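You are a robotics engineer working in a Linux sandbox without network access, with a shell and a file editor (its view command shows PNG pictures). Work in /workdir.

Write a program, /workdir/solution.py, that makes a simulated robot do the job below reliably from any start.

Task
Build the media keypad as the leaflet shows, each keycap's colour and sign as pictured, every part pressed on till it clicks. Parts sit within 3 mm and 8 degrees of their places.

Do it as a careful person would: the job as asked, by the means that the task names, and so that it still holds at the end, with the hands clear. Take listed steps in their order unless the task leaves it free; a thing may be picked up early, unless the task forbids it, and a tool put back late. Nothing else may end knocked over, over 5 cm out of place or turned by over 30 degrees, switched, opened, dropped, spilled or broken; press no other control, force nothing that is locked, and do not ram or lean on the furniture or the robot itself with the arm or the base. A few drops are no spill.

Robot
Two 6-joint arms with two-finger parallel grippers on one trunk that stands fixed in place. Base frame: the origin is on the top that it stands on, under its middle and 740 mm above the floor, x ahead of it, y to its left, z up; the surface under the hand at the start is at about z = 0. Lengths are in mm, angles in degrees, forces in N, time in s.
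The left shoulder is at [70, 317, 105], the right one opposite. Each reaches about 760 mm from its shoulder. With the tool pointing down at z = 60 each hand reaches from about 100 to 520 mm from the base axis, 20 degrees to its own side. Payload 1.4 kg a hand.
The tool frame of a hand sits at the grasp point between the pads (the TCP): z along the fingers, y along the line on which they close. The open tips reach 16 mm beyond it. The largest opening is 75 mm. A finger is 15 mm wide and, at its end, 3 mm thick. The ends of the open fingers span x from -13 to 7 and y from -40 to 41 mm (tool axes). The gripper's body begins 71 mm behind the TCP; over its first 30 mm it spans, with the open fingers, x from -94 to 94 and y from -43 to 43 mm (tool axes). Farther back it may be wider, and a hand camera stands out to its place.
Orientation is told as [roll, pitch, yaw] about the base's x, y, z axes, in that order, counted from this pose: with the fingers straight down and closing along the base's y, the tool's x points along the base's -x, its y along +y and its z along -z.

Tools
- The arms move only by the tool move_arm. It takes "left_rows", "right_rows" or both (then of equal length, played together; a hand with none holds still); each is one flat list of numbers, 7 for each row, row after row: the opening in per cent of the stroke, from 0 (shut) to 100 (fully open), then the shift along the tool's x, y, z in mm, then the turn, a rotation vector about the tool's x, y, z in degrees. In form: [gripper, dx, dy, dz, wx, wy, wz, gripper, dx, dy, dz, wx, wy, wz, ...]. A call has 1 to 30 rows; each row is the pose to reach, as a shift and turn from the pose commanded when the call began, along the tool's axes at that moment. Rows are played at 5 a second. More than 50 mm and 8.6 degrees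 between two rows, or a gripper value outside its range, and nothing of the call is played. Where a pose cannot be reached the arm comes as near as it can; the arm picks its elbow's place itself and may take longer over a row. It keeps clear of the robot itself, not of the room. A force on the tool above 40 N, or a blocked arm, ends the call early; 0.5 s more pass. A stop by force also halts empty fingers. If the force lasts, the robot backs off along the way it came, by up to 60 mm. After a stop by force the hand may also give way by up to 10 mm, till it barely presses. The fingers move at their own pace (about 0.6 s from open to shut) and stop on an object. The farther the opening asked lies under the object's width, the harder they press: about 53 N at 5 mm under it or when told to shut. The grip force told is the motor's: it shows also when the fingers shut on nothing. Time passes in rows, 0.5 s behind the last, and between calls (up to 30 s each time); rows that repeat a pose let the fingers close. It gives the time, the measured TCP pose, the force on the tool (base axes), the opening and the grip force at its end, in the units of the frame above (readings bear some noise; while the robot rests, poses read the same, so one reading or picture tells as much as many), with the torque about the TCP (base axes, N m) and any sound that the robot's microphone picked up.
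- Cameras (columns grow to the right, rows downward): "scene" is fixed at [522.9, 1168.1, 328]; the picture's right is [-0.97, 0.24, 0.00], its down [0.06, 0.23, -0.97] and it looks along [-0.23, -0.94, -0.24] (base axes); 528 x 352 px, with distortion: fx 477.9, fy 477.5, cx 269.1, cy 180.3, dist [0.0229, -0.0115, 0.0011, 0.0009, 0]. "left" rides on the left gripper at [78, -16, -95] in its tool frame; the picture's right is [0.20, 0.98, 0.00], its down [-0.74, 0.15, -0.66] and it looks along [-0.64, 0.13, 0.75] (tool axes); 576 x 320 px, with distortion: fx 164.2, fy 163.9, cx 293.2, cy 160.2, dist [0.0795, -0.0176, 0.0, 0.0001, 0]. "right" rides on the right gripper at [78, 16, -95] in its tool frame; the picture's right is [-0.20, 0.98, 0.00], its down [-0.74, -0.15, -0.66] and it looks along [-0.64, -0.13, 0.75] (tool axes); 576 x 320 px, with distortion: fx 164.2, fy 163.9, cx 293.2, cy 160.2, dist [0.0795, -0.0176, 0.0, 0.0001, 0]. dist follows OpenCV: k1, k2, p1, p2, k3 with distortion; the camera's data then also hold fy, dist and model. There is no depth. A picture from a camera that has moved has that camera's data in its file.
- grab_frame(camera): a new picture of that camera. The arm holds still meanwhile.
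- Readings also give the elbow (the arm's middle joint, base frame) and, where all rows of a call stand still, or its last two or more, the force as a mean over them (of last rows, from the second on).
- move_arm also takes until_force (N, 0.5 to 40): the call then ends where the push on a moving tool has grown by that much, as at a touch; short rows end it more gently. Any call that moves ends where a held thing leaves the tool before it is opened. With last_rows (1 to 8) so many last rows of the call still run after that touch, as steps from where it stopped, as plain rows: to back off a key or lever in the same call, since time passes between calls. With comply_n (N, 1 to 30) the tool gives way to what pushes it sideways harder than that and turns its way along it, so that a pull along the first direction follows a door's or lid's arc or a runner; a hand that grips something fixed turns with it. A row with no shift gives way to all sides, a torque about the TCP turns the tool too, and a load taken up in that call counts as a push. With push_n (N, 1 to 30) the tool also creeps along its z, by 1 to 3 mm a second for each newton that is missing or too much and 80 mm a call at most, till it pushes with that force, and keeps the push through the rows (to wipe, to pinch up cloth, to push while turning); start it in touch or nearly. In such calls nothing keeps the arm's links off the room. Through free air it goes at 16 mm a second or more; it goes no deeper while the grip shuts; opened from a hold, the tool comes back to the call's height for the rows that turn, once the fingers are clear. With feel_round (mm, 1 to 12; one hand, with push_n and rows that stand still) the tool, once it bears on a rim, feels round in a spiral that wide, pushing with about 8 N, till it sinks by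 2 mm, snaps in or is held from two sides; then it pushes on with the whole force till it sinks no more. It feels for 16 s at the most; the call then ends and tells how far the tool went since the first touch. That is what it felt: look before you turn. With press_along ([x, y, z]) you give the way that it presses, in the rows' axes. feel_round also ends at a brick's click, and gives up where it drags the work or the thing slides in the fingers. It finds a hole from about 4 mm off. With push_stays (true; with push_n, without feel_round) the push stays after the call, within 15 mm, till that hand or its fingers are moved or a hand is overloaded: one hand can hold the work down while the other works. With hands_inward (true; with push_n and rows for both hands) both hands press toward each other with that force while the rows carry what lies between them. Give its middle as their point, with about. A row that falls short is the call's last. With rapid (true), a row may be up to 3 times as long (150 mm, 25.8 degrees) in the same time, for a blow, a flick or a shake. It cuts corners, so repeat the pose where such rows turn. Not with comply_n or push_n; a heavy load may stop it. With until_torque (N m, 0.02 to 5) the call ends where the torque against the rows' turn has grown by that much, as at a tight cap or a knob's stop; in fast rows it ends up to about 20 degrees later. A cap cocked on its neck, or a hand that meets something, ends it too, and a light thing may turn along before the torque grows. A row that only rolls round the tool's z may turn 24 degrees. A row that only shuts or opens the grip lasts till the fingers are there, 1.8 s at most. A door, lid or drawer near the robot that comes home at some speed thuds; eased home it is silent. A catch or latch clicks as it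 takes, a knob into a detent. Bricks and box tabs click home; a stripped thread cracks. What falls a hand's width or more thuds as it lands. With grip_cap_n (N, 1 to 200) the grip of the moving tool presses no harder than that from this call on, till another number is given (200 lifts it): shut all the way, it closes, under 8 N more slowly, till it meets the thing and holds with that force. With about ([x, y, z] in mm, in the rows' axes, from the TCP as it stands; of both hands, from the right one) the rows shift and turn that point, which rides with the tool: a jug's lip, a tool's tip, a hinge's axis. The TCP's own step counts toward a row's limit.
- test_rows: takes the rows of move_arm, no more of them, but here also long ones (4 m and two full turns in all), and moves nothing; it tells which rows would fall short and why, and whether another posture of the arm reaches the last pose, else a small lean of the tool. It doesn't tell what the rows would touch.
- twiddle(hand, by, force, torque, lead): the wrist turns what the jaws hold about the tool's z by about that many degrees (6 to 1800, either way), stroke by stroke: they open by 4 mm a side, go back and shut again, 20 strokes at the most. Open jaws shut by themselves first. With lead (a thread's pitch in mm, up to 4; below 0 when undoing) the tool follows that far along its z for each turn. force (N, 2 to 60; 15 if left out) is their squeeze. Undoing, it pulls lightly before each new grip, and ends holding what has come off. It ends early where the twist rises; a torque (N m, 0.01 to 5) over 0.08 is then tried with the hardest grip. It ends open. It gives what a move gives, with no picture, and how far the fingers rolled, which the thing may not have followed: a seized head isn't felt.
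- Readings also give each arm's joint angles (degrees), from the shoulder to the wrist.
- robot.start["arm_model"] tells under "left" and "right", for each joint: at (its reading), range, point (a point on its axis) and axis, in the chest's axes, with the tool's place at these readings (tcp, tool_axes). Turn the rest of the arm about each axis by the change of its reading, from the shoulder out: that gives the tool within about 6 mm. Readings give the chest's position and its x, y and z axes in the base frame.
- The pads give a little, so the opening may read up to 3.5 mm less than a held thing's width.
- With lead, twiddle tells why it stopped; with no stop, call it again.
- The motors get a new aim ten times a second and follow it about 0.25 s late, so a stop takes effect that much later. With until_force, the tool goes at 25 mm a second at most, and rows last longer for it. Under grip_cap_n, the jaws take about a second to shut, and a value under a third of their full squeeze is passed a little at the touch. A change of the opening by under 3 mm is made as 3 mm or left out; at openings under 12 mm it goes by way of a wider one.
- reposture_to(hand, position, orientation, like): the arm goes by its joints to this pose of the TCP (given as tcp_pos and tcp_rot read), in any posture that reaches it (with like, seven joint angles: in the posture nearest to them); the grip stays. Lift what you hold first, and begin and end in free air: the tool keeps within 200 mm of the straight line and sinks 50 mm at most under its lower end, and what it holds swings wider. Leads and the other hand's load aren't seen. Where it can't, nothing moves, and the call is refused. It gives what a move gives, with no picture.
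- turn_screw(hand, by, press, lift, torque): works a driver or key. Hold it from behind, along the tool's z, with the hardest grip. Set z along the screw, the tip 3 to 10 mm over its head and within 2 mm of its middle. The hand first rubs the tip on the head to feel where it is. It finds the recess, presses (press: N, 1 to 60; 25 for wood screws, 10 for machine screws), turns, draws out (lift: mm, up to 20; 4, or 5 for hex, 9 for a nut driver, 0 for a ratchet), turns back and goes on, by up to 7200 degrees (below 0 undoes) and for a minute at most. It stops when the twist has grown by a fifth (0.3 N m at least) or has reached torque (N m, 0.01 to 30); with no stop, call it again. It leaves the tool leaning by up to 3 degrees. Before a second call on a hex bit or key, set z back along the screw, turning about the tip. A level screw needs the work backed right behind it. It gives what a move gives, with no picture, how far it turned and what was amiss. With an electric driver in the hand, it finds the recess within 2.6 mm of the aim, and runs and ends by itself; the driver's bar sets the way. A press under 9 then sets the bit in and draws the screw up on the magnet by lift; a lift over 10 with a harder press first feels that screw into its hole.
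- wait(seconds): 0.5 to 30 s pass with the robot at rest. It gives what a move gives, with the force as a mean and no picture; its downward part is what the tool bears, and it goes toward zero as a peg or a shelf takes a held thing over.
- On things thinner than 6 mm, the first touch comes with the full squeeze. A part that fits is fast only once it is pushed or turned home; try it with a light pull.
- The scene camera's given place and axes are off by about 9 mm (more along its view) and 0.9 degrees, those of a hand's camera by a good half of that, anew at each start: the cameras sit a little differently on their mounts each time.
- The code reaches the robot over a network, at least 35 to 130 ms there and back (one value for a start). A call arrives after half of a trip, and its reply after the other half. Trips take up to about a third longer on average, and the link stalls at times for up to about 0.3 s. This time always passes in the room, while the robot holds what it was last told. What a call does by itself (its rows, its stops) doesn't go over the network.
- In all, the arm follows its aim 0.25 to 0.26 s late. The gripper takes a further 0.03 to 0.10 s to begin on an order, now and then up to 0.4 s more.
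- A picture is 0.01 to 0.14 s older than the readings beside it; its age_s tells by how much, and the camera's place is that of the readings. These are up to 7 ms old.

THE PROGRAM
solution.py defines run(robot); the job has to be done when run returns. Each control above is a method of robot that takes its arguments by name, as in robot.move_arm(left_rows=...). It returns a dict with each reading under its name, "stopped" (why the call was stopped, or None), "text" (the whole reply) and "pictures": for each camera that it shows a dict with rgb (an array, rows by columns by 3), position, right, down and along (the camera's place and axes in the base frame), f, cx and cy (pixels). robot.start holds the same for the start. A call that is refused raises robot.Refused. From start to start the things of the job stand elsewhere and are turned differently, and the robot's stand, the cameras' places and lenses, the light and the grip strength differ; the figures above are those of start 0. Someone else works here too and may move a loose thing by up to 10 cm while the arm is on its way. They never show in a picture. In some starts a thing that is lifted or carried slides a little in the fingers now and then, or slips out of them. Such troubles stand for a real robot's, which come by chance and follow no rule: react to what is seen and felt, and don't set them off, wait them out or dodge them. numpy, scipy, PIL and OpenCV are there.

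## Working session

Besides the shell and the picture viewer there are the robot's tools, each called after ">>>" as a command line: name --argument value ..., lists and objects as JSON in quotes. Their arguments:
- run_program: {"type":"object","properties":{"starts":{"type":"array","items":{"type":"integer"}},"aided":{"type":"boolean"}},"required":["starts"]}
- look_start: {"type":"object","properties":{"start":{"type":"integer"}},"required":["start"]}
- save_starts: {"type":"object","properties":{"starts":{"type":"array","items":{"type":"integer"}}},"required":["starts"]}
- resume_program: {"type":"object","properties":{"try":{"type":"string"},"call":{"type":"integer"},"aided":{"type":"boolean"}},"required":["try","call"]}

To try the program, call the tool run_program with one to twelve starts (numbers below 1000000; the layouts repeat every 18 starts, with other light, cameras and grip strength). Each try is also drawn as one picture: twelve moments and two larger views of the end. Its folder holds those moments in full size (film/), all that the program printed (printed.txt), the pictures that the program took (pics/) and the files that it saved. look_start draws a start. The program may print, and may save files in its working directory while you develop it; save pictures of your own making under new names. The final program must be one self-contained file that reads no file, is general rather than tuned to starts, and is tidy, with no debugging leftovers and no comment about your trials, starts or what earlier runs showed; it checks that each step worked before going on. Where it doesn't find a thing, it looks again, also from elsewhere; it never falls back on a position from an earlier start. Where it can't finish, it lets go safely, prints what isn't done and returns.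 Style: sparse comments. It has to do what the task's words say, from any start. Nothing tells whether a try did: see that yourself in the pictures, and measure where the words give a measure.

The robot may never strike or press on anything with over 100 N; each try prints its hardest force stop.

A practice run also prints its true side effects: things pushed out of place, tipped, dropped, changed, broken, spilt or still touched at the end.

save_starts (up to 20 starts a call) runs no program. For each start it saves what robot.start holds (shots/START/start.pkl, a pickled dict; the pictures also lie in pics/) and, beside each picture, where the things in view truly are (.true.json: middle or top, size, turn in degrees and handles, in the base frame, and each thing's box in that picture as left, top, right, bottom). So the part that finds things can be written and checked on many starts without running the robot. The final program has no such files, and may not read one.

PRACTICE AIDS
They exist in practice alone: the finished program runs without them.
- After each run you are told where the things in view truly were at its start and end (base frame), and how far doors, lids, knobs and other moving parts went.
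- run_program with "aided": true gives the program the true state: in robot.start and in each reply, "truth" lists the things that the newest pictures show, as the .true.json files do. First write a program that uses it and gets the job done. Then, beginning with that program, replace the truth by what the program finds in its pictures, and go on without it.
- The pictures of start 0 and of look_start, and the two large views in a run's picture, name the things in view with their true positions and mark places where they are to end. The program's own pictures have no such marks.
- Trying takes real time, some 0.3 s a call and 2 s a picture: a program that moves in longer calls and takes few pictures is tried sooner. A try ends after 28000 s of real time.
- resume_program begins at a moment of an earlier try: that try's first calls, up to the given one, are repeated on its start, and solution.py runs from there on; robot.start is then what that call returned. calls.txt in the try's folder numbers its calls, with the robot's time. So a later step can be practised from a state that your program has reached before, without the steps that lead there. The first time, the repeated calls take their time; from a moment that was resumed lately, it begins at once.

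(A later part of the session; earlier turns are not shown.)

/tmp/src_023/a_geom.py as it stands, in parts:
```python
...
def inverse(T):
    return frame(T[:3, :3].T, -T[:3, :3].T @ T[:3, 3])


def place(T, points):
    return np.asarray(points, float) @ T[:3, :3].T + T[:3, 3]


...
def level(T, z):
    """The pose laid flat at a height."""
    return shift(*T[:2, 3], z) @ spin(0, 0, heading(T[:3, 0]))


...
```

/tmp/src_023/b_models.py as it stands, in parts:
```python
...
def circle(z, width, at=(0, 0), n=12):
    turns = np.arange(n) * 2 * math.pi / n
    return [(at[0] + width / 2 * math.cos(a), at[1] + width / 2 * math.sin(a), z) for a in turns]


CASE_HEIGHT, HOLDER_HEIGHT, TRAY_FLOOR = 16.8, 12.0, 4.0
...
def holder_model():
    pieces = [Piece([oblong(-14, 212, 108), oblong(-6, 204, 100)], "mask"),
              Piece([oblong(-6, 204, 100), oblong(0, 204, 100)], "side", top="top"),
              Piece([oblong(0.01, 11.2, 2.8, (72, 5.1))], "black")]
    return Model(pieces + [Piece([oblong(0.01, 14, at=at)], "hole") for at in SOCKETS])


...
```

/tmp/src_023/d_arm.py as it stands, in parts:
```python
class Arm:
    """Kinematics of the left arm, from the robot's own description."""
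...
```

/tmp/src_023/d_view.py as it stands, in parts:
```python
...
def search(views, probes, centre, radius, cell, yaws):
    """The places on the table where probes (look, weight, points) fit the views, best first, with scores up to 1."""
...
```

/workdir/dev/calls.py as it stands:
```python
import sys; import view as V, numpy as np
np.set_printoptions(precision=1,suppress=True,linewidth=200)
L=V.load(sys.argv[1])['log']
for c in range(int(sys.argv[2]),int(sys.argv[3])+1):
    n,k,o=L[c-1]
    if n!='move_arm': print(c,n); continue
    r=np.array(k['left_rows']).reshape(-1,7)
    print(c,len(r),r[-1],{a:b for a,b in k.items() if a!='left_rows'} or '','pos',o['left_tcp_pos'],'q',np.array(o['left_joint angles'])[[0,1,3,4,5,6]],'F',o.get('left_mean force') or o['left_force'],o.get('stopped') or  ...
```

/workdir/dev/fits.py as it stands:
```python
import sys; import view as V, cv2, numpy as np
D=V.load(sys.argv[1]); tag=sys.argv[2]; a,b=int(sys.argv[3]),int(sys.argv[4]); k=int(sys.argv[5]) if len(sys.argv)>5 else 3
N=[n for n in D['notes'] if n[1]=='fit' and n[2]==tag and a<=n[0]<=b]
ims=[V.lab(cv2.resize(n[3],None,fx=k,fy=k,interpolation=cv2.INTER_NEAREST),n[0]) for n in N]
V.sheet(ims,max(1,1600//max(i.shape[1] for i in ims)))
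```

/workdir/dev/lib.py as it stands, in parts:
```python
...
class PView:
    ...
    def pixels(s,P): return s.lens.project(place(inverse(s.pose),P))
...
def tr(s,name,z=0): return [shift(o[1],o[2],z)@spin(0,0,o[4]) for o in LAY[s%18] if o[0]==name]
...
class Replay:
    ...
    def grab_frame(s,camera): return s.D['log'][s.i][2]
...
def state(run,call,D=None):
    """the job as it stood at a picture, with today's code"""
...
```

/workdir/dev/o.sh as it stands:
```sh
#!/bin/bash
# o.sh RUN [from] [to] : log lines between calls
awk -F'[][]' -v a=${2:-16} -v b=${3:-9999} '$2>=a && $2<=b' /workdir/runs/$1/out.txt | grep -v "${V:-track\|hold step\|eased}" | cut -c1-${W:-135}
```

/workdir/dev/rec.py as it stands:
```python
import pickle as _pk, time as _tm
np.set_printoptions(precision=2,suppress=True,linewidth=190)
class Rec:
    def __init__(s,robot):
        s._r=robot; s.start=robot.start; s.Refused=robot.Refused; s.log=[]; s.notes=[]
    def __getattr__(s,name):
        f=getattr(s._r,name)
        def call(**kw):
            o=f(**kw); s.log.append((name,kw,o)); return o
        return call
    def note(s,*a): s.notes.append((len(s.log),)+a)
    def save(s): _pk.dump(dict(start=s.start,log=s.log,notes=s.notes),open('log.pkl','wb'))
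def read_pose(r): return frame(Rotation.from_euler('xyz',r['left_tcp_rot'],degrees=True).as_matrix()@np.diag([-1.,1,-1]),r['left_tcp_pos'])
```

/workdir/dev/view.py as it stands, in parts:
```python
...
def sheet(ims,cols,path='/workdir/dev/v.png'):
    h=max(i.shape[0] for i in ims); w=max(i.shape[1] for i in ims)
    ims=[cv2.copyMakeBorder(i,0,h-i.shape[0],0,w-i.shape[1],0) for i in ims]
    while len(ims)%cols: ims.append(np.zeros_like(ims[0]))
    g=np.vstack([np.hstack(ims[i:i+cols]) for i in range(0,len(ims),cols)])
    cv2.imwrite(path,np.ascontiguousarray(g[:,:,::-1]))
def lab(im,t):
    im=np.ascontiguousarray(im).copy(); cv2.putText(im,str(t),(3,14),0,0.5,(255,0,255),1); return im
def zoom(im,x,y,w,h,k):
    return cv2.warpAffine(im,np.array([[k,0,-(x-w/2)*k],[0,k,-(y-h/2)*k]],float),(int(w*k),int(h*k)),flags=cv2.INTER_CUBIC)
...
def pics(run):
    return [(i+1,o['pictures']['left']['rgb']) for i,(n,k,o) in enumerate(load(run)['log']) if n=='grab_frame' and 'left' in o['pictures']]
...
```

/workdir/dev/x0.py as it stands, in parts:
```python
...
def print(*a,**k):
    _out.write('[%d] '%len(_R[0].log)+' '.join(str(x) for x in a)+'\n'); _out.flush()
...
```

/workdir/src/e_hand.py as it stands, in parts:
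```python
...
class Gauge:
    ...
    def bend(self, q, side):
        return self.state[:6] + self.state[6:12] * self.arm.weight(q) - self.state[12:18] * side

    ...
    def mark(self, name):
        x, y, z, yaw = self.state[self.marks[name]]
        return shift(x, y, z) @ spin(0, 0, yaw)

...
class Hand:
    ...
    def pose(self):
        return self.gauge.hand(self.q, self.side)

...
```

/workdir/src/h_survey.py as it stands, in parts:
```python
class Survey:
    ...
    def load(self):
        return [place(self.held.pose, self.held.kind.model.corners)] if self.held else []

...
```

View /workdir/dev/v.png

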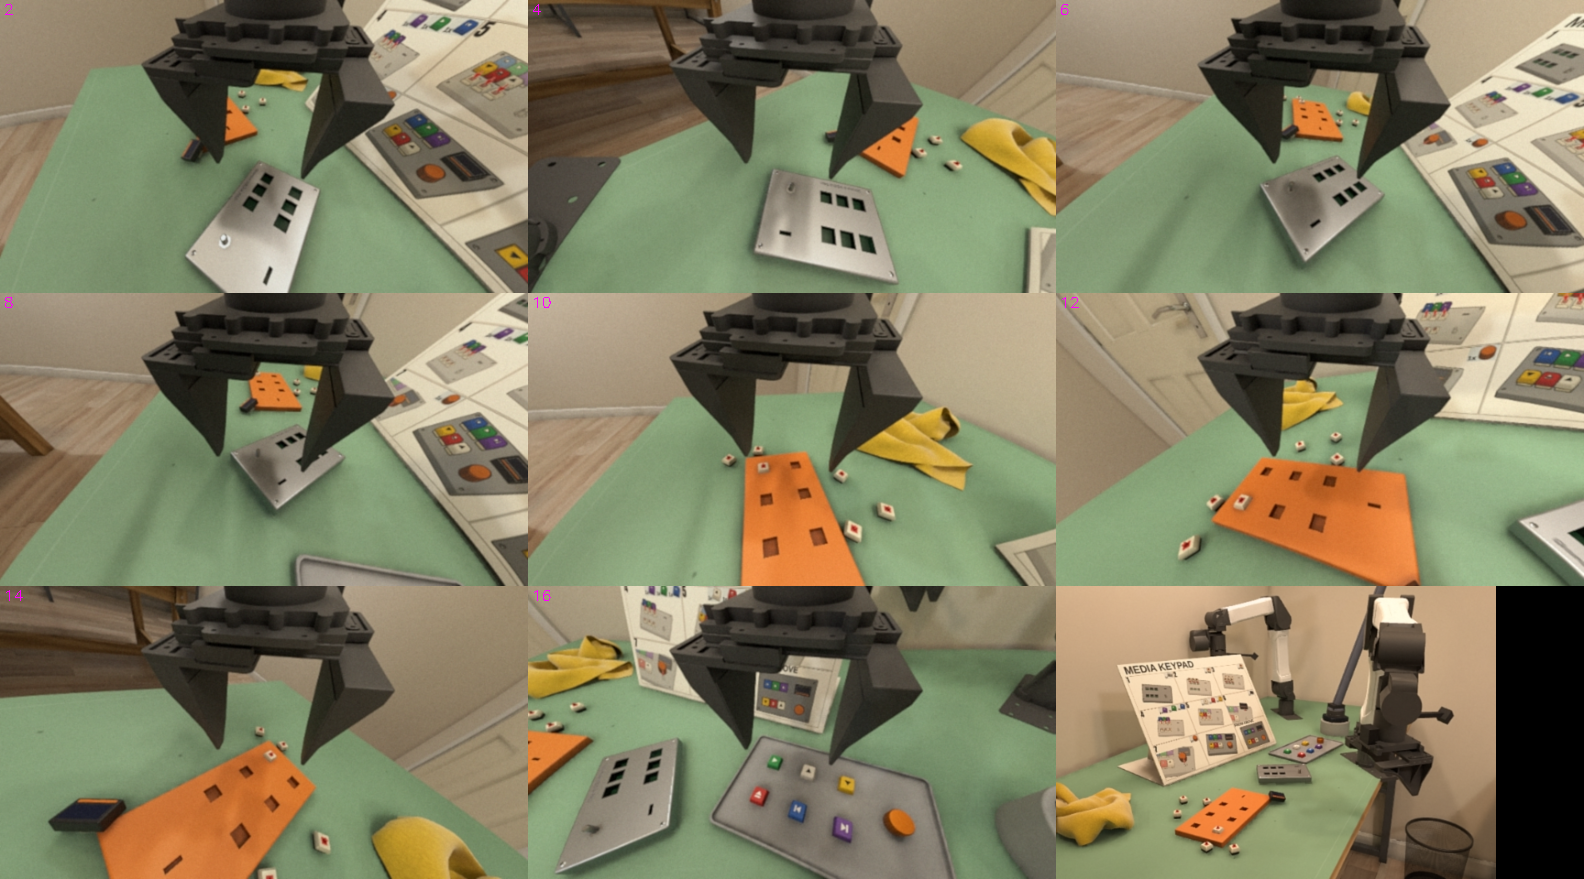

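```bash
cd /workdir/dev; python fits.py 024_start133 holder 0 16 2
```

```text
(no output)
```

View /workdir/dev/v.png

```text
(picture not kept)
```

```bash
cd /workdir; V='track\|eased' dev/o.sh 024_start140 16 30;  V='eased' dev/o.sh 024_start140 165 262 | cut -c1-120
```

```text
[16] found tray [174 185 49]
[16] survey {'case': '[340 358 -35]', 'holder': '[529 503 -134]', 'tray': '[174 185 49]', 'leaflet': '[512 102 -120]'} [('pur', '[138 1
[16] == switch 1 t 37 cpu 26
[20]   examine [459.9 518.7 8.2] y38 t0 m0.63 fl(0, False) lean0 moved 2.3 key sw[461 518 8] y39 t0;
[20]   grasp c0.7 p0 sk0 o25 cov28 drop 5.5 r455
[25]   feel 11.9 F10
[25] switch 1: a finger met something; trying again
[30]   examine [511.3 389.0 8.4] y44 t2 m0.69 fl(0, False) lean0 moved 1.5 key sw[511 388 8] y44 t0;
[30]   grasp c0.8 p7 sk0 o25 cov26 drop 5.0 r460
[166]   examine [307.5 513.6 8.3] y32 t0 m0.82 fl(0, False) lean0 moved 0.7 key sw[309 512 8] y31 t0;
[166]   grasp c0.4 p0 sk0 o25 cov28 drop 5.7 r326
[169]   feel 0.8 F6
[173]    hold step [-1.2 0.1 0.0] [0.0 0.1 0.2] at [0.6 0.0 16.2] mis 12 w 14.4 sure True
[177]    track case [0.3 1.8 0.4 0.1] mis 12
[179]    track case [-1.2 0.9 0.7 0.4] mis 12
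[179]    hold step [0.2 0.3 0.0] [0.1 0.2 -0.2] at [0.7 0.3 16.2] mis 18 w 14.4 sure True
[181]      settled part [0.9 0.9 7.7] t0 F-0
[182]      sink part [-0.1 0.1 4.0] t1 F6
[183]      wiggled part [-1.1 0.8 3.4] t3 F7
[189]      settled tip [0.3 0.9 4.0] F-0
[190]      sink tip [-0.1 0.2 1.3] F5
[190]   feel 0.8 F5
[191]      push 20 tip [0.2 0.5 -0.0] F16
[192]      push 30 tip [-1.6 -0.6 -2.3] F27
[195] switch 4: it did not go home; trying again
[199]   examine None key sw[297 367 22] y-127 t27;
[202]   examine None key sw[297 367 22] y-127 t27;
[204]   examine None key sw[297 367 22] y-127 t27;
[206] found tray [172 187 51]
[206] switch 4: it is not where it was; trying again
[225]   examine [466.8 657.0 9.0] y-3 t3 m0.74 fl(0, False) lean0 moved 4.4 key sw[466 654 8] y-96 t0;
[225]   grasp c10.8 p21 sk9 o26 cov18 drop 2.2 r539
[228]   feel 3.6 F8
[228] switch 4: a finger met something; trying again
[233]   examine [463.3 654.7 8.3] y-4 t1 m0.71 fl(0, False) lean0 moved 4.3 key sw[466 654 8] y-96 t0;
[233]   grasp c9.3 p-14 sk14 o28 cov34 drop 4.3 r535
[236]   feel 3.4 F6
[243]    hold step [-0.6 0.9 -0.2] [0.1 0.1 -0.0] at [-0.5 0.8 15.4] mis 25 w 14.4 sure True
[247]    track case [0.1 -0.7 -0.1 -1.0] mis 13
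[249]    track case [0.5 0.6 -0.4 0.5] mis 15
[249]    hold step [1.0 -0.3 0.3] [-0.1 0.3 -0.0] at [0.5 0.5 15.7] mis 27 w 14.4 sure True
[255]    !! None snap F [-2.2 1.1 8.3] w 14.4
[257]      unsettled part [-3.8 -2.0 11.1] t3 F4
[258]      wiggled part [-4.1 -1.8 10.7] t4 F9
[261]    track case [3.7 -3.1 -0.2 1.5] mis 13
[261]    hold step [-0.0 -0.0 0.0] [-0.2 0.2 0.3] at [-0.6 0.7 17.2] mis 24 w 14.4 sure True
```

```bash
cd /workdir; cp solution.py /tmp/sol_024.py; cat > solution.py <<'E'
import pickle
def run(robot):
    out=[]
    def shot(tag):
        o=robot.grab_frame(camera='left'); out.append((tag,o))
        print(tag,[(t['centre'],t['yaw'],t['tilt']) for t in o.get('truth',[]) if t['name'] in('key switch','keypad case') and t['centre'][0]<430])
    shot('now')
    robot.move_arm(left_rows=[0,0,0,-8,0,0,0]*4); shot('eased')
    robot.move_arm(left_rows=[0,0,0,-22,0,0,0]*4); shot('up')
    pickle.dump(out,open('shots.pkl','wb'))
E
grep -n "^18[0-4]\b" runs/024_start140/calls.txt | cut -c1-100
```

```text
180:180 305.7 s move_arm
181:181 306.5 s move_arm
182:182 308.3 s move_arm
183:183 312.2 s move_arm
184:184 313.4 s move_arm
```

>>> resume_program --try "runs/024_start127" --call 85 --aided true

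```text
start 127: the program ran to its end; ended at 142 s after 5 calls; force stops 0; side effects: kp switch1 is still touched; picture: runs/025_start127/film.png
truly, at the start (base frame, mm): keypad case middle [388.0, 297.0, 14.0], turned 105.0 degrees; key switch middle [597.0, 411.0, 8.0], turned 98.0 degrees; key switch middle [552.0, 433.0, 8.0], turned -30.0 degrees; key switch middle [582.0, 460.0, 8.0], turned 105.0 degrees; key switch middle [558.0, 572.0, 14.0], turned -144.0 degrees; key switch middle [501.0, 374.0, 8.0], turned -177.0 degrees; key switch middle [480.0, 515.0, 14.0], turned -144.0 degrees; blue keycap middle [192.0, 200.0, 9.0], turned -119.0 degrees; green keycap middle [257.0, 219.0, 9.0], turned -119.0 degrees; purple keycap middle [169.0, 158.0, 9.0], turned -119.0 degrees; yellow keycap middle [211.0, 135.0, 9.0], turned -119.0 degrees; red keycap middle [215.0, 242.0, 9.0], turned -119.0 degrees; white keycap middle [234.0, 177.0, 9.0], turned -119.0 degrees; display module middle [406.0, 448.0, 10.0], turned 93.0 degrees; switch holder middle [512.0, 509.0, 6.0], turned -144.0 degrees; keycap tray middle [202.0, 167.0, 5.0], turned -119.0 degrees
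truly, at the end (base frame, mm): keypad case middle [388.0, 297.0, 14.0], turned 104.0 degrees; key switch middle [597.0, 411.0, 8.0], turned 98.0 degrees; key switch middle [369.0, 276.0, 35.0], turned -77.0 degrees; key switch middle [582.0, 460.0, 8.0], turned 105.0 degrees; key switch middle [558.0, 572.0, 14.0], turned -144.0 degrees; key switch middle [379.0, 252.0, 19.0], turned -166.0 degrees; key switch middle [480.0, 515.0, 14.0], turned -144.0 degrees; blue keycap middle [192.0, 200.0, 9.0], turned -119.0 degrees; green keycap middle [257.0, 219.0, 9.0], turned -119.0 degrees; purple keycap middle [169.0, 158.0, 9.0], turned -119.0 degrees; yellow keycap middle [211.0, 135.0, 9.0], turned -119.0 degrees; red keycap middle [215.0, 242.0, 9.0], turned -119.0 degrees; white keycap middle [234.0, 177.0, 9.0], turned -119.0 degrees; display module middle [406.0, 448.0, 10.0], turned 93.0 degrees; copper knob middle [166.0, 102.0, 12.0], turned -119.0 degrees; keycap tray middle [202.0, 167.0, 5.0], turned -119.0 degrees
now [([388.0, 297.0, 14.0], 104.0, 0), ([375.0, 270.0, 20.0], -77.0, 0), ([379.0, 252.0, 19.0], -166.0, 0)]
eased [([388.0, 297.0, 14.0], 104.0, 0), ([375.0, 270.0, 22.0], -77.0, 1), ([379.0, 252.0, 19.0], -166.0, 0)]
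up [([388.0, 297.0, 14.0], 104.0, 0), ([369.0, 276.0, 35.0], -77.0, 3), ([379.0, 252.0, 19.0], -166.0, 0)]
```

>>> resume_program --try "runs/024_start140" --call 182 --aided true

```text
start 140: the program ran to its end; ended at 311 s after 5 calls; force stops 0; side effects: kp switch1 is still touched; picture: runs/026_start140/film.png
truly, at the start (base frame, mm): keypad case middle [341.0, 358.0, 14.0], turned -37.0 degrees; key switch middle [644.0, 429.0, 8.0], turned 112.0 degrees; key switch middle [605.0, 461.0, 8.0], turned 2.0 degrees; key switch middle [532.0, 470.0, 14.0], turned -135.0 degrees; key switch middle [461.0, 518.0, 8.0], turned 39.0 degrees; key switch middle [498.0, 561.0, 8.0], turned -95.0 degrees; key switch middle [511.0, 388.0, 8.0], turned 44.0 degrees; blue keycap middle [172.0, 225.0, 9.0], turned -132.0 degrees; green keycap middle [240.0, 228.0, 9.0], turned -132.0 degrees; purple keycap middle [140.0, 189.0, 9.0], turned -132.0 degrees; yellow keycap middle [176.0, 157.0, 9.0], turned -132.0 degrees; red keycap middle [205.0, 260.0, 9.0], turned -132.0 degrees; white keycap middle [208.0, 192.0, 9.0], turned -132.0 degrees; display module middle [568.0, 634.0, 6.0], turned 131.0 degrees; copper knob middle [124.0, 136.0, 12.0], turned -132.0 degrees; keycap tray middle [174.0, 191.0, 5.0], turned -132.0 degrees
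truly, at the end (base frame, mm): keypad case middle [341.0, 358.0, 14.0], turned -37.0 degrees; key switch middle [644.0, 429.0, 8.0], turned 112.0 degrees; key switch middle [291.0, 368.0, 42.0], turned -126.0 degrees; key switch middle [334.0, 387.0, 19.0], turned 53.0 degrees; key switch middle [349.0, 375.0, 19.0], turned -127.0 degrees; key switch middle [466.0, 654.0, 8.0], turned -96.0 degrees; key switch middle [319.0, 398.0, 19.0], turned 53.0 degrees; blue keycap middle [172.0, 225.0, 9.0], turned -132.0 degrees; green keycap middle [240.0, 228.0, 9.0], turned -132.0 degrees; purple keycap middle [140.0, 189.0, 9.0], turned -132.0 degrees; yellow keycap middle [176.0, 157.0, 9.0], turned -132.0 degrees; red keycap middle [205.0, 260.0, 9.0], turned -132.0 degrees; white keycap middle [208.0, 192.0, 9.0], turned -132.0 degrees; display module middle [568.0, 634.0, 6.0], turned 131.0 degrees; copper knob middle [124.0, 136.0, 12.0], turned -132.0 degrees; keycap tray middle [174.0, 191.0, 5.0], turned -132.0 degrees
now [([341.0, 358.0, 14.0], -37.0, 0), ([295.0, 369.0, 25.0], -126.0, 1), ([334.0, 387.0, 19.0], 53.0, 0), ([349.0, 375.0, 19.0], -127.0, 0), ([319.0, 398.0, 19.0], 53.0, 0)]
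eased [([341.0, 358.0, 14.0], -37.0, 0), ([293.0, 369.0, 25.0], -126.0, 2), ([334.0, 387.0, 19.0], 53.0, 0), ([349.0, 375.0, 19.0], -127.0, 0), ([319.0, 398.0, 19.0], 53.0, 0)]
up [([341.0, 358.0, 14.0], -37.0, 0), ([291.0, 368.0, 42.0], -126.0, 3), ([334.0, 387.0, 19.0], 53.0, 0), ([349.0, 375.0, 19.0], -127.0, 0), ([319.0, 398.0, 19.0], 53.0, 0)]
```

```bash
cd /workdir; W=120 dev/o.sh 024_start128 560 905 | grep -v "settled\|sink\|wiggled" | head -50; W=120 dev/o.sh 024_start130 125 150; W=120 dev/o.sh 024_start130 540 726 | grep -v "settled\|sink"
```

```text
[615]   examine None 
[617]   examine None 
[619] found tray [157 142 42]
[619] display: it is not where it was; trying again
[627]   examine None 
[629]   examine None 
[631] found tray [157 140 43]
[631] display: it is not where it was; trying again
[635]   examine [427.2 491.3 6.0] y138 t24 m0.64 fl(0, False) lean0 moved 6.2 displa[425 495 6] y136 t25;
[639]   examine [427.4 491.8 6.8] y137 t23 m0.78 fl(0, False) lean0 moved 1.0 displa[425 495 6] y136 t25;
[639]   grasp c8.1 p0 sk0 o43 cov22 drop 0.5 r413
[643]   feel -0.3 F6
[649]   put down at [337 460] tilt hand 14 part 9
[652]   feel 0.3 F7
[659]   examine [336.6 459.9 5.7] y121 t24 m0.62 fl(0, False) lean0 moved 3.0 displa[336 462 6] y121 t25;
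[663]   examine [337.6 459.9 6.1] y121 t24 m0.73 fl(0, False) lean0 moved 1.1 displa[336 462 6] y121 t25;
[663]   grasp c6.2 p0 sk0 o43 cov85 drop 5.9 r323
[667]   feel -0.0 F4
[671]   put down at [337 460] tilt hand 14 part 8
[674]   feel -1.8 F5
[680]   examine [333.4 459.6 5.7] y119 t24 m0.65 fl(0, False) lean0 moved 4.5 displa[332 461 6] y118 t25;
[684]   examine [334.5 460.1 5.9] y119 t24 m0.76 fl(0, False) lean0 moved 1.3 displa[332 461 6] y118 t25;
[684]   grasp c6.2 p0 sk0 o43 cov85 drop 5.5 r320
[687]   feel -0.6 F7
[691]   put down at [337 460] tilt hand 14 part 9
[694]   feel -0.8 F7
[701]   examine [337.6 461.2 5.8] y119 t24 m0.61 fl(0, False) lean0 moved 3.3 displa[336 463 6] y119 t25;
[705]   examine [338.4 461.3 6.0] y119 t24 m0.77 fl(0, False) lean0 moved 0.9 displa[336 463 6] y119 t25;
[705]   grasp c6.2 p0 sk0 o43 cov85 drop 5.7 r324
[709]   feel -0.6 F6
[714]   put down at [337 460] tilt hand 14 part 8
[717]   feel -0.0 F7
[723]   examine [336.0 460.5 5.7] y119 t24 m0.62 fl(0, False) lean0 moved 3.2 displa[335 463 6] y119 t25;
[727]   examine [336.8 461.0 5.9] y120 t24 m0.77 fl(0, False) lean0 moved 1.0 displa[335 463 6] y119 t25;
[727]   grasp c6.2 p0 sk0 o43 cov85 drop 5.6 r323
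[730]   feel -0.6 F5
[735]   put down at [337 460] tilt hand 14 part 8
[738]   feel -0.3 F8
[744]   examine [334.9 460.0 5.8] y120 t24 m0.61 fl(0, False) lean0 moved 3.4 displa[334 462 6] y119 t25;
[748]   examine [336.3 460.1 6.0] y120 t23 m0.76 fl(0, False) lean0 moved 1.4 displa[334 462 6] y119 t25;
[748]   grasp c6.2 p0 sk0 o43 cov83 drop 5.6 r322
[752]   feel -0.6 F6
[757]   put down at [337 460] tilt hand 14 part 10
[760]   feel 0.0 F7
[766]   examine [336.1 458.0 5.7] y118 t24 m0.60 fl(0, False) lean0 moved 3.7 displa[335 460 6] y118 t25;
[770]   examine [337.0 458.1 5.9] y119 t24 m0.78 fl(0, False) lean0 moved 0.9 displa[335 460 6] y118 t25;
[770]   grasp c6.2 p0 sk0 o43 cov85 drop 5.6 r321
[773]   feel -0.5 F5
[777]   put down at [337 460] tilt hand 14 part 9
[780]   feel -1.0 F5
[126]   examine [680.0 489.6 15.0] y42 t0 m0.75 fl(0, False) lean1 moved 9.3 key sw[658 478 8] y-139 t0;
[126]   grasp c11.9 p50 sk0 o25 cov17 drop None r641
[138] switch 3: the fingers shut on nothing; trying again
[143]   examine [580.9 602.8 14.1] y45 t0 m0.55 fl(12.0, True) lean0 moved 5.1 key sw[564 588 14] y-134 t0;
[143]   grasp c17.2 p40 sk0 o25 cov1 drop 0.5 r598
[145]    !! stopped in row 2 (left hand): the force on the tool passed its limit at 40 N (the readings are from after th
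[145] switch 3: the arm was stopped; trying again
[149]   examine [577.5 601.2 14.1] y47 t1 m0.60 fl(12.0, True) lean0 moved 3.8 key sw[564 588 14] y-134 t0;
[149]   grasp c16.8 p40 sk0 o25 cov1 drop 0.5 r594
[542]    !! None snap F [0.6 -1.2 13.3] w 16.9
[542]      push 20 part [-0.7 0.9 -2.5] t0 F13
[546] == yellow keycap t 869 cpu 173
[551]   examine [234.5 168.6 8.6] y-128 t0 m0.87 fl(4.0, False) lean0 moved 1.1 yellow[218 166 9] y-129 t0;
[552]   grasp c0.6 p0 sk0 o27 cov22 drop 0.7 r218
[555]   feel -1.9 F3
[567]    !! None snap F [1.2 -1.4 14.2] w 17.0
[567]      push 20 part [-0.3 0.8 -2.9] t1 F14
[571] == red keycap t 902 cpu 177
[576]   examine [258.1 275.6 8.6] y-128 t1 m0.82 fl(4.0, False) lean0 moved 0.5 red ke[241 271 9] y-129 t0;
[577]   grasp c1.2 p0 sk1 o27 cov22 drop 0.8 r198
[582]   feel -1.7 F5
[597]      wiggled part [-1.1 1.9 2.3] t2 F9
[598]      push 20 part [-1.3 2.1 1.5] t2 F16
[599]    !! None snap F [0.2 -2.4 23.9] w 16.9
[599]      push 30 part [-1.2 -0.4 -4.1] t1 F24
[603] == white keycap t 945 cpu 182
[608]   examine [212.0 176.7 12.7] y98 t105 m0.33 fl(4.0, False) lean0 moved 51.1 
[613]   examine None 
[616]   examine [262.6 207.7 8.7] y-127 t1 m0.29 fl(4.0, False) lean0 moved 59.4 
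[620]   examine [266.1 208.1 8.8] y-38 t2 m0.52 fl(4.0, False) lean0 moved 3.6 white [248 203 9] y-129 t0;
[624]   grasp c2.8 p0 sk2 o27 cov23 drop 1.1 r227
[628]   feel -2.1 F5
[641]      wiggled part [-1.3 2.0 2.7] t2 F8
[642]    !! None snap F [1.5 -1.9 15.5] w 16.9
[642]      push 20 part [-0.8 1.9 -1.2] t1 F16
[646] == display t 1010 cpu 194
[649]   examine None 
[651]   examine [84.9 222.7 23.1] y84 t18 m0.09 fl(0, False) lean1 moved 12.3 
[653] found tray [230 204 52]
[653] display: no way to grasp it; trying again
[656]   examine None 
[659]   examine None 
[661]   examine None 
[666] found holder [470 575 -149]
[666] display: it is not where it was; trying again
[669]   examine [370.4 582.6 9.2] y-60 t29 m0.59 fl(0, False) lean1 moved 3.2 displa[354 572 10] y-60 t28;
[669]   grasp c3.6 p14 sk0 o46 cov19 drop 0.5 r422
[672]   feel 0.5 F4
[691]      wiggled part [0.5 0.7 4.4] t1 F8
[692]    !! None snap F [-0.9 0.5 15.2] w 32.8
[692]      push 20 part [0.9 0.4 0.1] t1 F15
[696] == knob t 1105 cpu 226
[700]   examine [184.2 145.0 11.8] y5 t1 m0.94 fl(4.0, False) lean0 moved 1.5 copper[167 143 12] y-129 t0;
[701]   grasp c0.8 p0 sk0 o31 cov135 drop 3.4 r200
[705]   feel -1.5 F4
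[721]    !! None snap F [3.4 0.3 13.3] w 20.6
[721]      push 20 part [0.9 1.2 -2.6] t1 F13
[726] The keypad is built.
```

```bash
cd /workdir/dev; python calls.py 024_start130 139 149 | cut -c1-220; python - <<'E'
import view as V,cv2,numpy as np
P=dict(V.pics('024_start130')); print([c for c in P if 600<c<645 or 120<c<160])
Z=lambda c,w=110,h=90,k=3.5,dy=0: V.lab(V.zoom(np.ascontiguousarray(P[c][::-1,::-1]),283,185+dy,w,h,k),c)
V.sheet([Z(126,220,180,1.75),Z(143,220,180,1.75),Z(149,220,180,1.75),Z(608,220,180,1.75),Z(616,220,180,1.75),Z(620,dy=20)]+[Z(c) for c in P if 628<c<641][:2],4)
E
```

```text
139 4 [ 32.9 -32.1  -1.7 -29.   -0.2   0.5   0.2]  pos [672.8, 483.3, 31.6] q [-13.3  68.9  26.2  44.1 108.2  19.8] F [3.3, 0.8, 0.1]  
140 1 [74.7 -7.2 -0.2 -7.1  0.  -0.  -0. ]  pos [676.4, 483.7, 48.6] q [-13.2  71.5  17.6  48.9 108.2  19.8] F [-0.1, -0.1, 0.0]  
141 6 [ 74.7   5.2 149.1 -29.9  -3.1  14.2  -4.8]  pos [562.2, 583.0, 64.5] q [-28.3  58.6  33.6  57.7  98.   15.8] F [-1.8, -0.1, -1.7]  
142 2 [74.7  9.2 -8.8 14.9  0.2  0.8  1.2]  pos [564.8, 578.8, 60.0] q [-27.8  59.6  32.4  58.3  97.9  15.5] F [-2.4, -1.3, -0.3]  
143 grab_frame
144 3 [32.8  0.   0.   0.   0.   0.   0. ]  pos [565.5, 578.5, 59.8] q [-27.7  59.4  32.8  58.   97.9  15.4] F [-1.68, -0.62, -0.05]  
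145 2 [32.8  5.8  2.4 26.2  0.  -6.4  1.3]  pos [570.8, 583.4, 34.1] q [-27.6  55.8  46.6  44.9  98.6  14.3] F [-4.0, -2.2, -0.8] stopped in row 2 (left hand): the force on the tool passed its limit at 40 N (the readings
146 2 [ 32.8 -12.4   0.1 -16.3  -0.2   0.5   0. ]  pos [576.0, 587.2, 60.7] q [-27.7  58.9  34.9  53.   98.6  14.3] F [0.9, 0.8, 0.9]  
147 2 [74.7  2.2  3.6 -5.7  0.4 -3.4  0.4]  pos [566.3, 583.1, 42.0] q [-27.7  52.7  51.1  42.5  98.9  13.6] F [-0.3, 0.3, -1.0]  
148 2 [ 74.7 -23.7  -1.7 -22.2   0.6  -2.7  -0.2]  pos [573.1, 587.5, 75.2] q [-27.7  51.2  47.6  44.1  98.9  13.4] F [-0.4, 0.4, -0.5]  
149 grab_frame
[122, 126, 143, 149, 608, 613, 616, 620, 632, 635, 637]
```

View /workdir/dev/v.png

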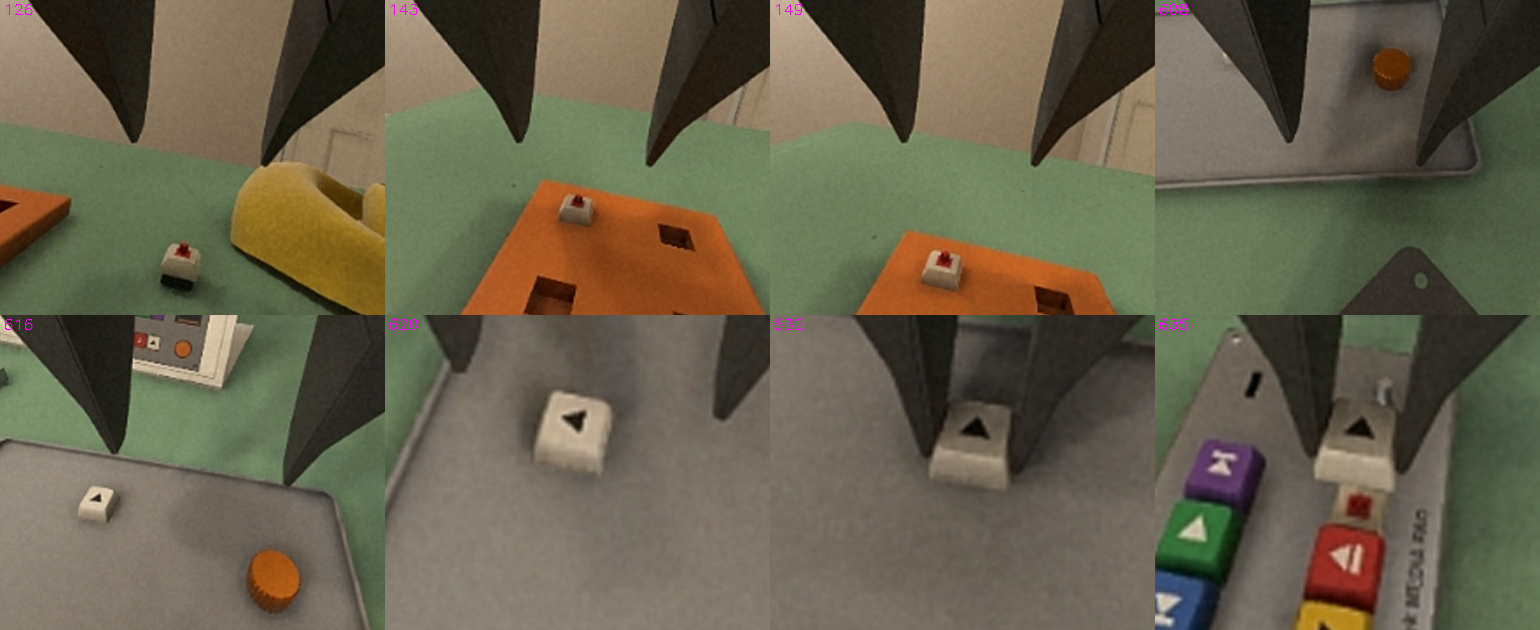

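```bash
cd /workdir; W=120 dev/o.sh 024_start130 150 460 | grep  "examine\|grasp\|  feel\|trying\|==" | grep -v "p0 sk0\|feel.*F[345]$" | head -40; echo; W=120 dev/o.sh 024_start135 480 600 | grep -v "settled\|sink" | head -30; echo; W=120 dev/o.sh 024_start136 540 610 | grep -v "settled\|sink"| head -12
```

```text
[169]   feel -1.1 F6
[175]   examine [343.0 462.0 7.9] y28 t1 m0.77 fl(0, False) lean0 moved 6.1 key sw[328 452 8] y-153 t0;
[216] == switch 4 t 366 cpu 95
[220]   examine [681.7 474.8 9.0] y37 t1 m0.75 fl(0, False) lean0 moved 16.0 
[223]   examine [700.8 486.0 18.4] y29 t3 m0.66 fl(0, False) lean1 moved 24.1 key sw[664 463 8] y-145 t0;
[226]   examine None 
[228]   examine [682.5 473.9 14.0] y35 t0 m0.60 fl(0, False) lean1 moved 22.4 
[231]   examine [689.1 476.6 17.2] y29 t2 m0.70 fl(0, False) lean1 moved 7.8 key sw[664 463 8] y-145 t0;
[231]   grasp c10.2 p45 sk0 o25 cov15 drop 12.1 r647
[237]   feel 1.6 F7
[243]   feel 0.1 F6
[249]   examine [336.7 450.4 7.9] y55 t2 m0.79 fl(0, False) lean0 moved 20.1 
[253]   examine [336.8 451.1 7.8] y54 t1 m0.70 fl(0, False) lean0 moved 0.7 key sw[321 441 8] y143 t0;
[292] == switch 5 t 480 cpu 118
[308]   examine None displa[354 572 10] y-60 t28;
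[311]   examine None displa[354 572 10] y-60 t28;
[313]   examine None displa[354 572 10] y-60 t28;
[313] switch 5: it is not where it was; trying again
[316]   examine [562.6 434.8 8.1] y17 t2 m0.73 fl(0, False) lean0 moved 0.7 key sw[577 450 8] y-58 t0; key sw[548 425 8]
[316]   grasp c8.3 p21 sk0 o25 cov18 drop 3.7 r520
[320]   feel 1.0 F9
[330]   feel 0.3 F8
[336]   examine [352.8 437.7 7.9] y25 t1 m0.68 fl(0, False) lean0 moved 3.8 key sw[337 428 8] y-67 t0;
[384]   feel -1.1 F6
[388] == switch 6 t 629 cpu 143
[393]   examine None key sw[577 450 8] y-58 t0;
[396]   examine [591.0 459.5 8.4] y35 t1 m0.73 fl(0, False) lean0 moved 0.8 key sw[577 450 8] y-58 t0;
[398]   grasp c8.8 p-7 sk11 o25 cov31 drop 2.6 r550
[404]   feel 0.8 F6
[452]   feel -0.2 F6
[456] == blue keycap t 732 cpu 151

[483]   examine [131.3 131.6 9.0] y15 t1 m0.43 fl(4.0, False) lean0 moved 31.0 
[488]   examine [117.7 116.0 9.0] y-43 t1 m0.28 fl(4.0, False) lean0 moved 20.7 
[494]   examine [142.5 93.8 8.9] y139 t1 m0.35 fl(4.0, False) lean0 moved 33.2 
[500]   examine None 
[503]   examine None 
[505]   examine [232.0 181.9 9.3] y-148 t157 m0.33 fl(4.0, False) lean1 moved 125.6 
[507] found tray [205 175 52]
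[507] white keycap: no way to grasp it; trying again
[519]   examine [120.8 168.1 12.9] y60 t101 m0.44 fl(4.0, False) lean0 moved 93.6 
[523]   examine [122.6 142.6 9.0] y127 t1 m0.32 fl(4.0, False) lean0 moved 25.8 
[528]   examine [95.5 133.7 8.9] y-127 t0 m0.26 fl(4.0, False) lean0 moved 28.5 
[533]   examine None 
[536]   examine [136.8 92.3 12.6] y-33 t104 m0.23 fl(4.0, False) lean0 moved 58.7 
[540]   examine None 
[543] found tray [206 174 53]
[543] white keycap: it is not where it was; trying again
[547]   examine [103.7 119.8 17.2] y-43 t108 m0.42 fl(4.0, False) lean1 moved 13.1 
[552]   examine None 
[555]   examine None 
[557]   examine [241.9 181.7 8.9] y43 t1 m0.42 fl(4.0, False) lean0 moved 151.7 
[561]   examine [237.9 178.9 8.7] y-128 t3 m0.44 fl(4.0, False) lean0 moved 4.9 white [244 185 9] y-129 t0;
[562]   grasp c1.1 p0 sk0 o27 cov23 drop 0.9 r215
[565]   feel 0.7 F6
[579]    !! None snap F [-1.4 0.9 15.1] w 16.9
[579]      push 20 part [-0.8 0.1 -2.4] t1 F15
[583] == display t 895 cpu 167
[595]   examine None 
[597]   examine None 
[599] found tray [206 174 53]
[599] display: it is not where it was; trying again

[544]   feel -2.4 F4
[551]   examine [335.5 462.9 17.0] y111 t91 m0.82 fl(0, False) lean0 moved 3.2 displa[323 461 17] y-67 t90;
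[556]   examine [335.3 464.1 17.1] y66 t91 m0.65 fl(0, False) lean0 moved 1.2 displa[323 461 17] y-67 t90;
[556]   grasp c8.9 p-34 sk0 o29 cov174 drop 12.3 r320
[561]   feel 10.9 F11
[561] display: a finger met something; trying again
[566]   examine [334.7 464.2 17.2] y33 t90 m0.50 fl(0, False) lean0 moved 0.7 displa[323 461 17] y-67 t90;
[566]   grasp c9.5 p-21 sk0 o29 cov187 drop 12.2 r319
[569]   feel -0.2 F4
[573]   put down at [305 505] tilt hand 44 part 23
[576]   feel -0.1 F4
[582]   examine [313.9 501.4 6.1] y73 t23 m0.69 fl(0, False) lean0 moved 10.2 displa[301 499 6] y73 t25;
```

```bash
cd /workdir; cat > dev/ins.py <<'E'
import sys,re,glob
# first-contact statistics of insertions
for d in sorted(glob.glob('/workdir/runs/%s_*'%sys.argv[1])):
    line=d.split('start')[1]+':'
    for l in open(d+'/out.txt'):
        m=re.search(r'== (\w+ ?\d?)',l)
        if m: line+=' |'+(m.group(1)[-1] if 'switch' in l else m.group(1)[:2])
        m=re.search(r'(touched|sink|wiggled|push \d+) part \[\S+ \S+ (\S+)\]',l)
        if m: line+=' '+{'s':'','w':'w','p':'p','t':'t'}[m.group(1)[0]]+m.group(2)
        if 'snap' in l: line+='*'
        if 'trying again' in l: line+=' !'
    print(line[:int(sys.argv[2]) if len(sys.argv)>2 else 420])
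E
python dev/ins.py 024 330;  python dev/calls.py 024_start140 20 27 | cut -c1-150
```

```text
127: |1 1.6* |2 2.3 ! ! ! w5.2 -0.0* |3 5.3 w4.7 3.8* |4 1.2* |5 6.0 w5.6 6.1 w5.7 6.1 w5.5 6.0 w5.3 6.3 w5.6 6.0 w5.7 6.0 w5.6 6.0 w5.7 1.0* |6
128: |1 ! 0.5* |2 -0.2 -0.5* |3 3.8* |4 -0.2* |5 4.1 w4.0 0.3* |6 4.6 w4.3 1.1* |bl 0.8* p-1.8 |gr 0.9* p-1.4 |pu 0.9* p-1.2 |ye -0.1* p-2.5 |re 0.4* p-1.6 |wh 1.7 p0.3* p-5.3 |di ! !
130: |1 -0.5* |2 4.6 w-1.3* |3 ! ! 5.1 w4.6 3.6* -0.6 -1.0* |4 4.6 w4.2 0.2 0.1* |5 ! 4.5 w4.2 5.6 w5.2 5.6 w5.4 0.4 0.4* |6 5.3 w5.0 5.7 w5.2 5.8 w5.5 2.9 2.6 2.0* |bl -0.1* p-2.3 |gr -1.3* p-2.8 |pu -0.4 -0.5* p-2.5 |ye 1.3 -0.5* p-2.9 |re 3.1 w2.3 p1.5* p-4.1 |wh 3.4 w2.7* p-1.2 |di ! ! 6.7 6.0 w4.4* p0.1 |kn 0.0* p-2.6
133: |1 ! ! ! ! 0.1* |2 ! ! ! ! ! ! 3.1 ! ! ! 4.6 4.6 w4.3 4.4 4.2 w0.1* |3 ! ! ! ! ! ! ! w14.9 w15.1 w15.0 w15.0 w15.0 w14.9 w15.0 w15.4 w15.1 w14.8 w15.1 w14.7 w14.9 w14.6 w14.8 w15.1 w14.8
135: |1 4.8 w4.4 5.2 w4.8 1.5* |2 0.3 0.0* |3 0.4 0.2* |4 0.9 0.6* |5 1.1* |6 0.8* |bl 0.3* p-2.9 |gr 0.9* p-1.5 |pu -0.3* p-2.5 |ye 1.2* p-1.8 |re 0.8* p-1.4 |wh ! ! 0.5* p-2.4 |di ! 5.7 w5.2 p4.7 p0.7 5.1 w5.0 p4.2 p0.1 6.3 w6.1 p5.3 p1.5 6.4 w6.2 p5.4 p1.2 5.7 w5.4 p4.4 p0.4 6.5 w6.2 p5.4 p1.5 6.9 w6.9 p6.1 p2.0 5.8 w4.2* p-0
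136: |1 1.4* |2 1.6* |3 4.3 w0.3* |4 0.8* |5 ! 1.1* |6 0.4 0.4* |bl 0.8* p-1.2 |gr -0.1 -0.2* p-1.9 |pu 0.8* p-1.1 |ye 1.0* p-0.7 |re 1.3* p-0.6 |wh 1.5* p-0.4 |di ! 5.8 w4.8* p0.9 |kn 9.6 w9.5 0.1 0.0 -0.2* p-2.0
140: |1 ! 1.2* |2 1.3* |3 1.5* |4 4.0 w3.4 ! ! !* w10.7 w9.1 7.6 w7.4 7.4 w7.3 7.6 w7.5 8.1 w7.9 8.1 w7.9 7.9 w7.6 w14.5 w14.7 w14.4 w14.4 w14.6 w14.0 w14.7 w14.2 w13.9 w13.9 14.2 w14.0 w13.8 w14.0 w13.9 w14.2 w13.9 w14.3 w14.4 w14.4 w14.3 w14.1 w14.6 w14.6 w14.2 w14.5 w14.7 w14.3 w14.4 w14.2 w13.9 w14.0 w14.1 w14.4 w14.0 w14.5 
143: |1 2.7* |2 1.6* |3 1.4* |4 1.4* |5 0.6 0.4* |6 1.3* |bl 1.1* p-1.4 |gr 2.4* p-0.1 |pu 2.4* p0.2 |ye 1.1* p-1.4 |re 0.4* p-2.2 |wh 1.7* p-0.6 |di ! 6.6 6.3 w5.0* p-0.7 |kn 0.4 0.2* p-2.3
20 grab_frame
21 3 [32.8  0.   0.   0.   0.   0.   0. ]  pos [460.1, 515.1, 46.4] q [-34.   42.4  64.6  73.5  89.4  95.4] F [-0.09, -0.07, 0.44]  
22 1 [32.8 -2.5  1.8  7.4  1.6 -0.8  4.8]  pos [457.5, 513.9, 30.4] q [-34.   42.3  68.3  69.4  89.7  91.4] F [2.3, 1.4, 0.4]  
23 1 [32.8 -1.4 -6.3 -7.5  1.9 -0.1  0. ]  pos [458.8, 515.4, 30.3] q [-33.9  42.2  68.3  69.   90.   91.4] F [2.2, 1.5, 0.5]  
24 1 [32.8  1.2 -2.  -5.6  1.   0.3  0.1]  pos [461.5, 516.7, 35.5] q [-33.9  41.6  68.3  68.5  89.9  91.4] F [2.8, 1.5, -0.2]  
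25 10 [32.8 -0.1  5.7 38.4 -1.5 -0.   0. ]  pos [463.0, 517.9, 27.3] q [-34.1  40.9  71.5  64.5  89.5  91.1] F [-0.79, 1.59, 9.98]  
26 3 [ 32.8   0.8  -5.6 -61.1   0.5   0.    0. ]  pos [464.8, 516.2, 67.9] q [-33.8  40.9  62.2  74.3  89.5  91.2] F [-1.3, -1.2, -1.5]  
27 24 [ 74.7 113.9  39.7   8.4   7.2   5.8 153.9]  pos [496.3, 402.0, 59.4] q [-11.7  50.2  47.   81.   84.2 -40.5] F [-5.0, -0.9, -2.1]  
```

```bash
cd /workdir/dev; cat > t53.py <<'E'
from lib import *
r='024_start130'; D=V.load(r); ims=[]
for c in (126,220,223,228,231,143):
    J,v=state(r,c,D); S=J.survey
    prev=D['log'][c-2][2]; pic=D['log'][c-1][2]['pictures']['left']
    print(c,'q',v.q,'read',np.array(prev['left_joint angles'])[Arm.JOINTS],'age',pic.get('age_s'),'cam z %.0f'%v.pose[2,3],'bend',S.gauge.bend(v.q,v.side))
    im=cv2.resize(v.rgb.clip(0,255).astype(np.uint8),None,fx=2,fy=2)
    M=level(S.gauge.mark('case')@inverse(tr(130,'keypad case',CASE_HEIGHT)[0]),0)
    for p in holder_model().pieces[1:]:
        u=(v.pixels(place(S.places['holder'],p.points))+.5)*2-.5
        for a,b in p.edges: cv2.line(im,tuple(u[a].astype(int)),tuple(u[b].astype(int)),(0,0,255))
    for t in v.truth:
        if t['name']=='key switch': cv2.circle(im,tuple((v.pixels(place(M,t['centre']))*2).astype(int)),4,(255,0,255),-1)
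    ims.append(V.lab(im[::-1,::-1][240:,200:950],c))
print(S.gauge.state[:24]); V.sheet(ims,2)
E
python t53.py
```

```text
126 q [-13.12  62.13  31.14  44.78 107.85  20.64] read [-13.1  62.4  30.6  45.1 107.9  20.7] age 0.041 cam z 86 bend [ 0.16  0.28 -1.   -1.9   2.27  0.44]
220 q [-15.15  63.74  29.19  45.66  97.11   9.43] read [-15.2  63.6  29.4  45.5  97.1   9.5] age 0.04 cam z 82 bend [ 0.11  0.28 -1.   -1.9   2.27  0.26]
223 q [-11.82  62.54  30.39  44.52 105.61  18.4 ] read [-11.8  62.8  30.5  44.4 105.6  18.5] age 0.045 cam z 86 bend [-0.15  0.28 -1.   -1.88  2.28  0.31]
228 q [-16.    56.47  40.42  46.57  87.37  -0.18] read [-16.   56.3  40.4  46.4  87.3  -0.1] age 0.028 cam z 93 bend [-0.16  0.29 -1.   -2.    2.39  0.44]
231 q [-12.68  62.83  32.29  43.98 103.32  16.4 ] read [-12.7  63.   32.5  43.9 103.3  16.4] age 0.043 cam z 75 bend [ 0.15  0.28 -1.   -1.91  2.27  0.26]
143 q [-27.84  59.58  32.47  58.31  97.84  15.37] read [-27.8  59.6  32.4  58.3  97.9  15.5] age 0.033 cam z 102 bend [-0.13  0.29 -1.02 -2.15  2.46  0.44]
[ 0.    0.49 -1.41 -2.88  2.37  0.35  0.   -0.02  0.07  1.04 -0.01  0.    0.16  0.    0.    0.01  0.09  0.09 -2.54  0.76  1.22 -0.11  0.08  0.02]
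```

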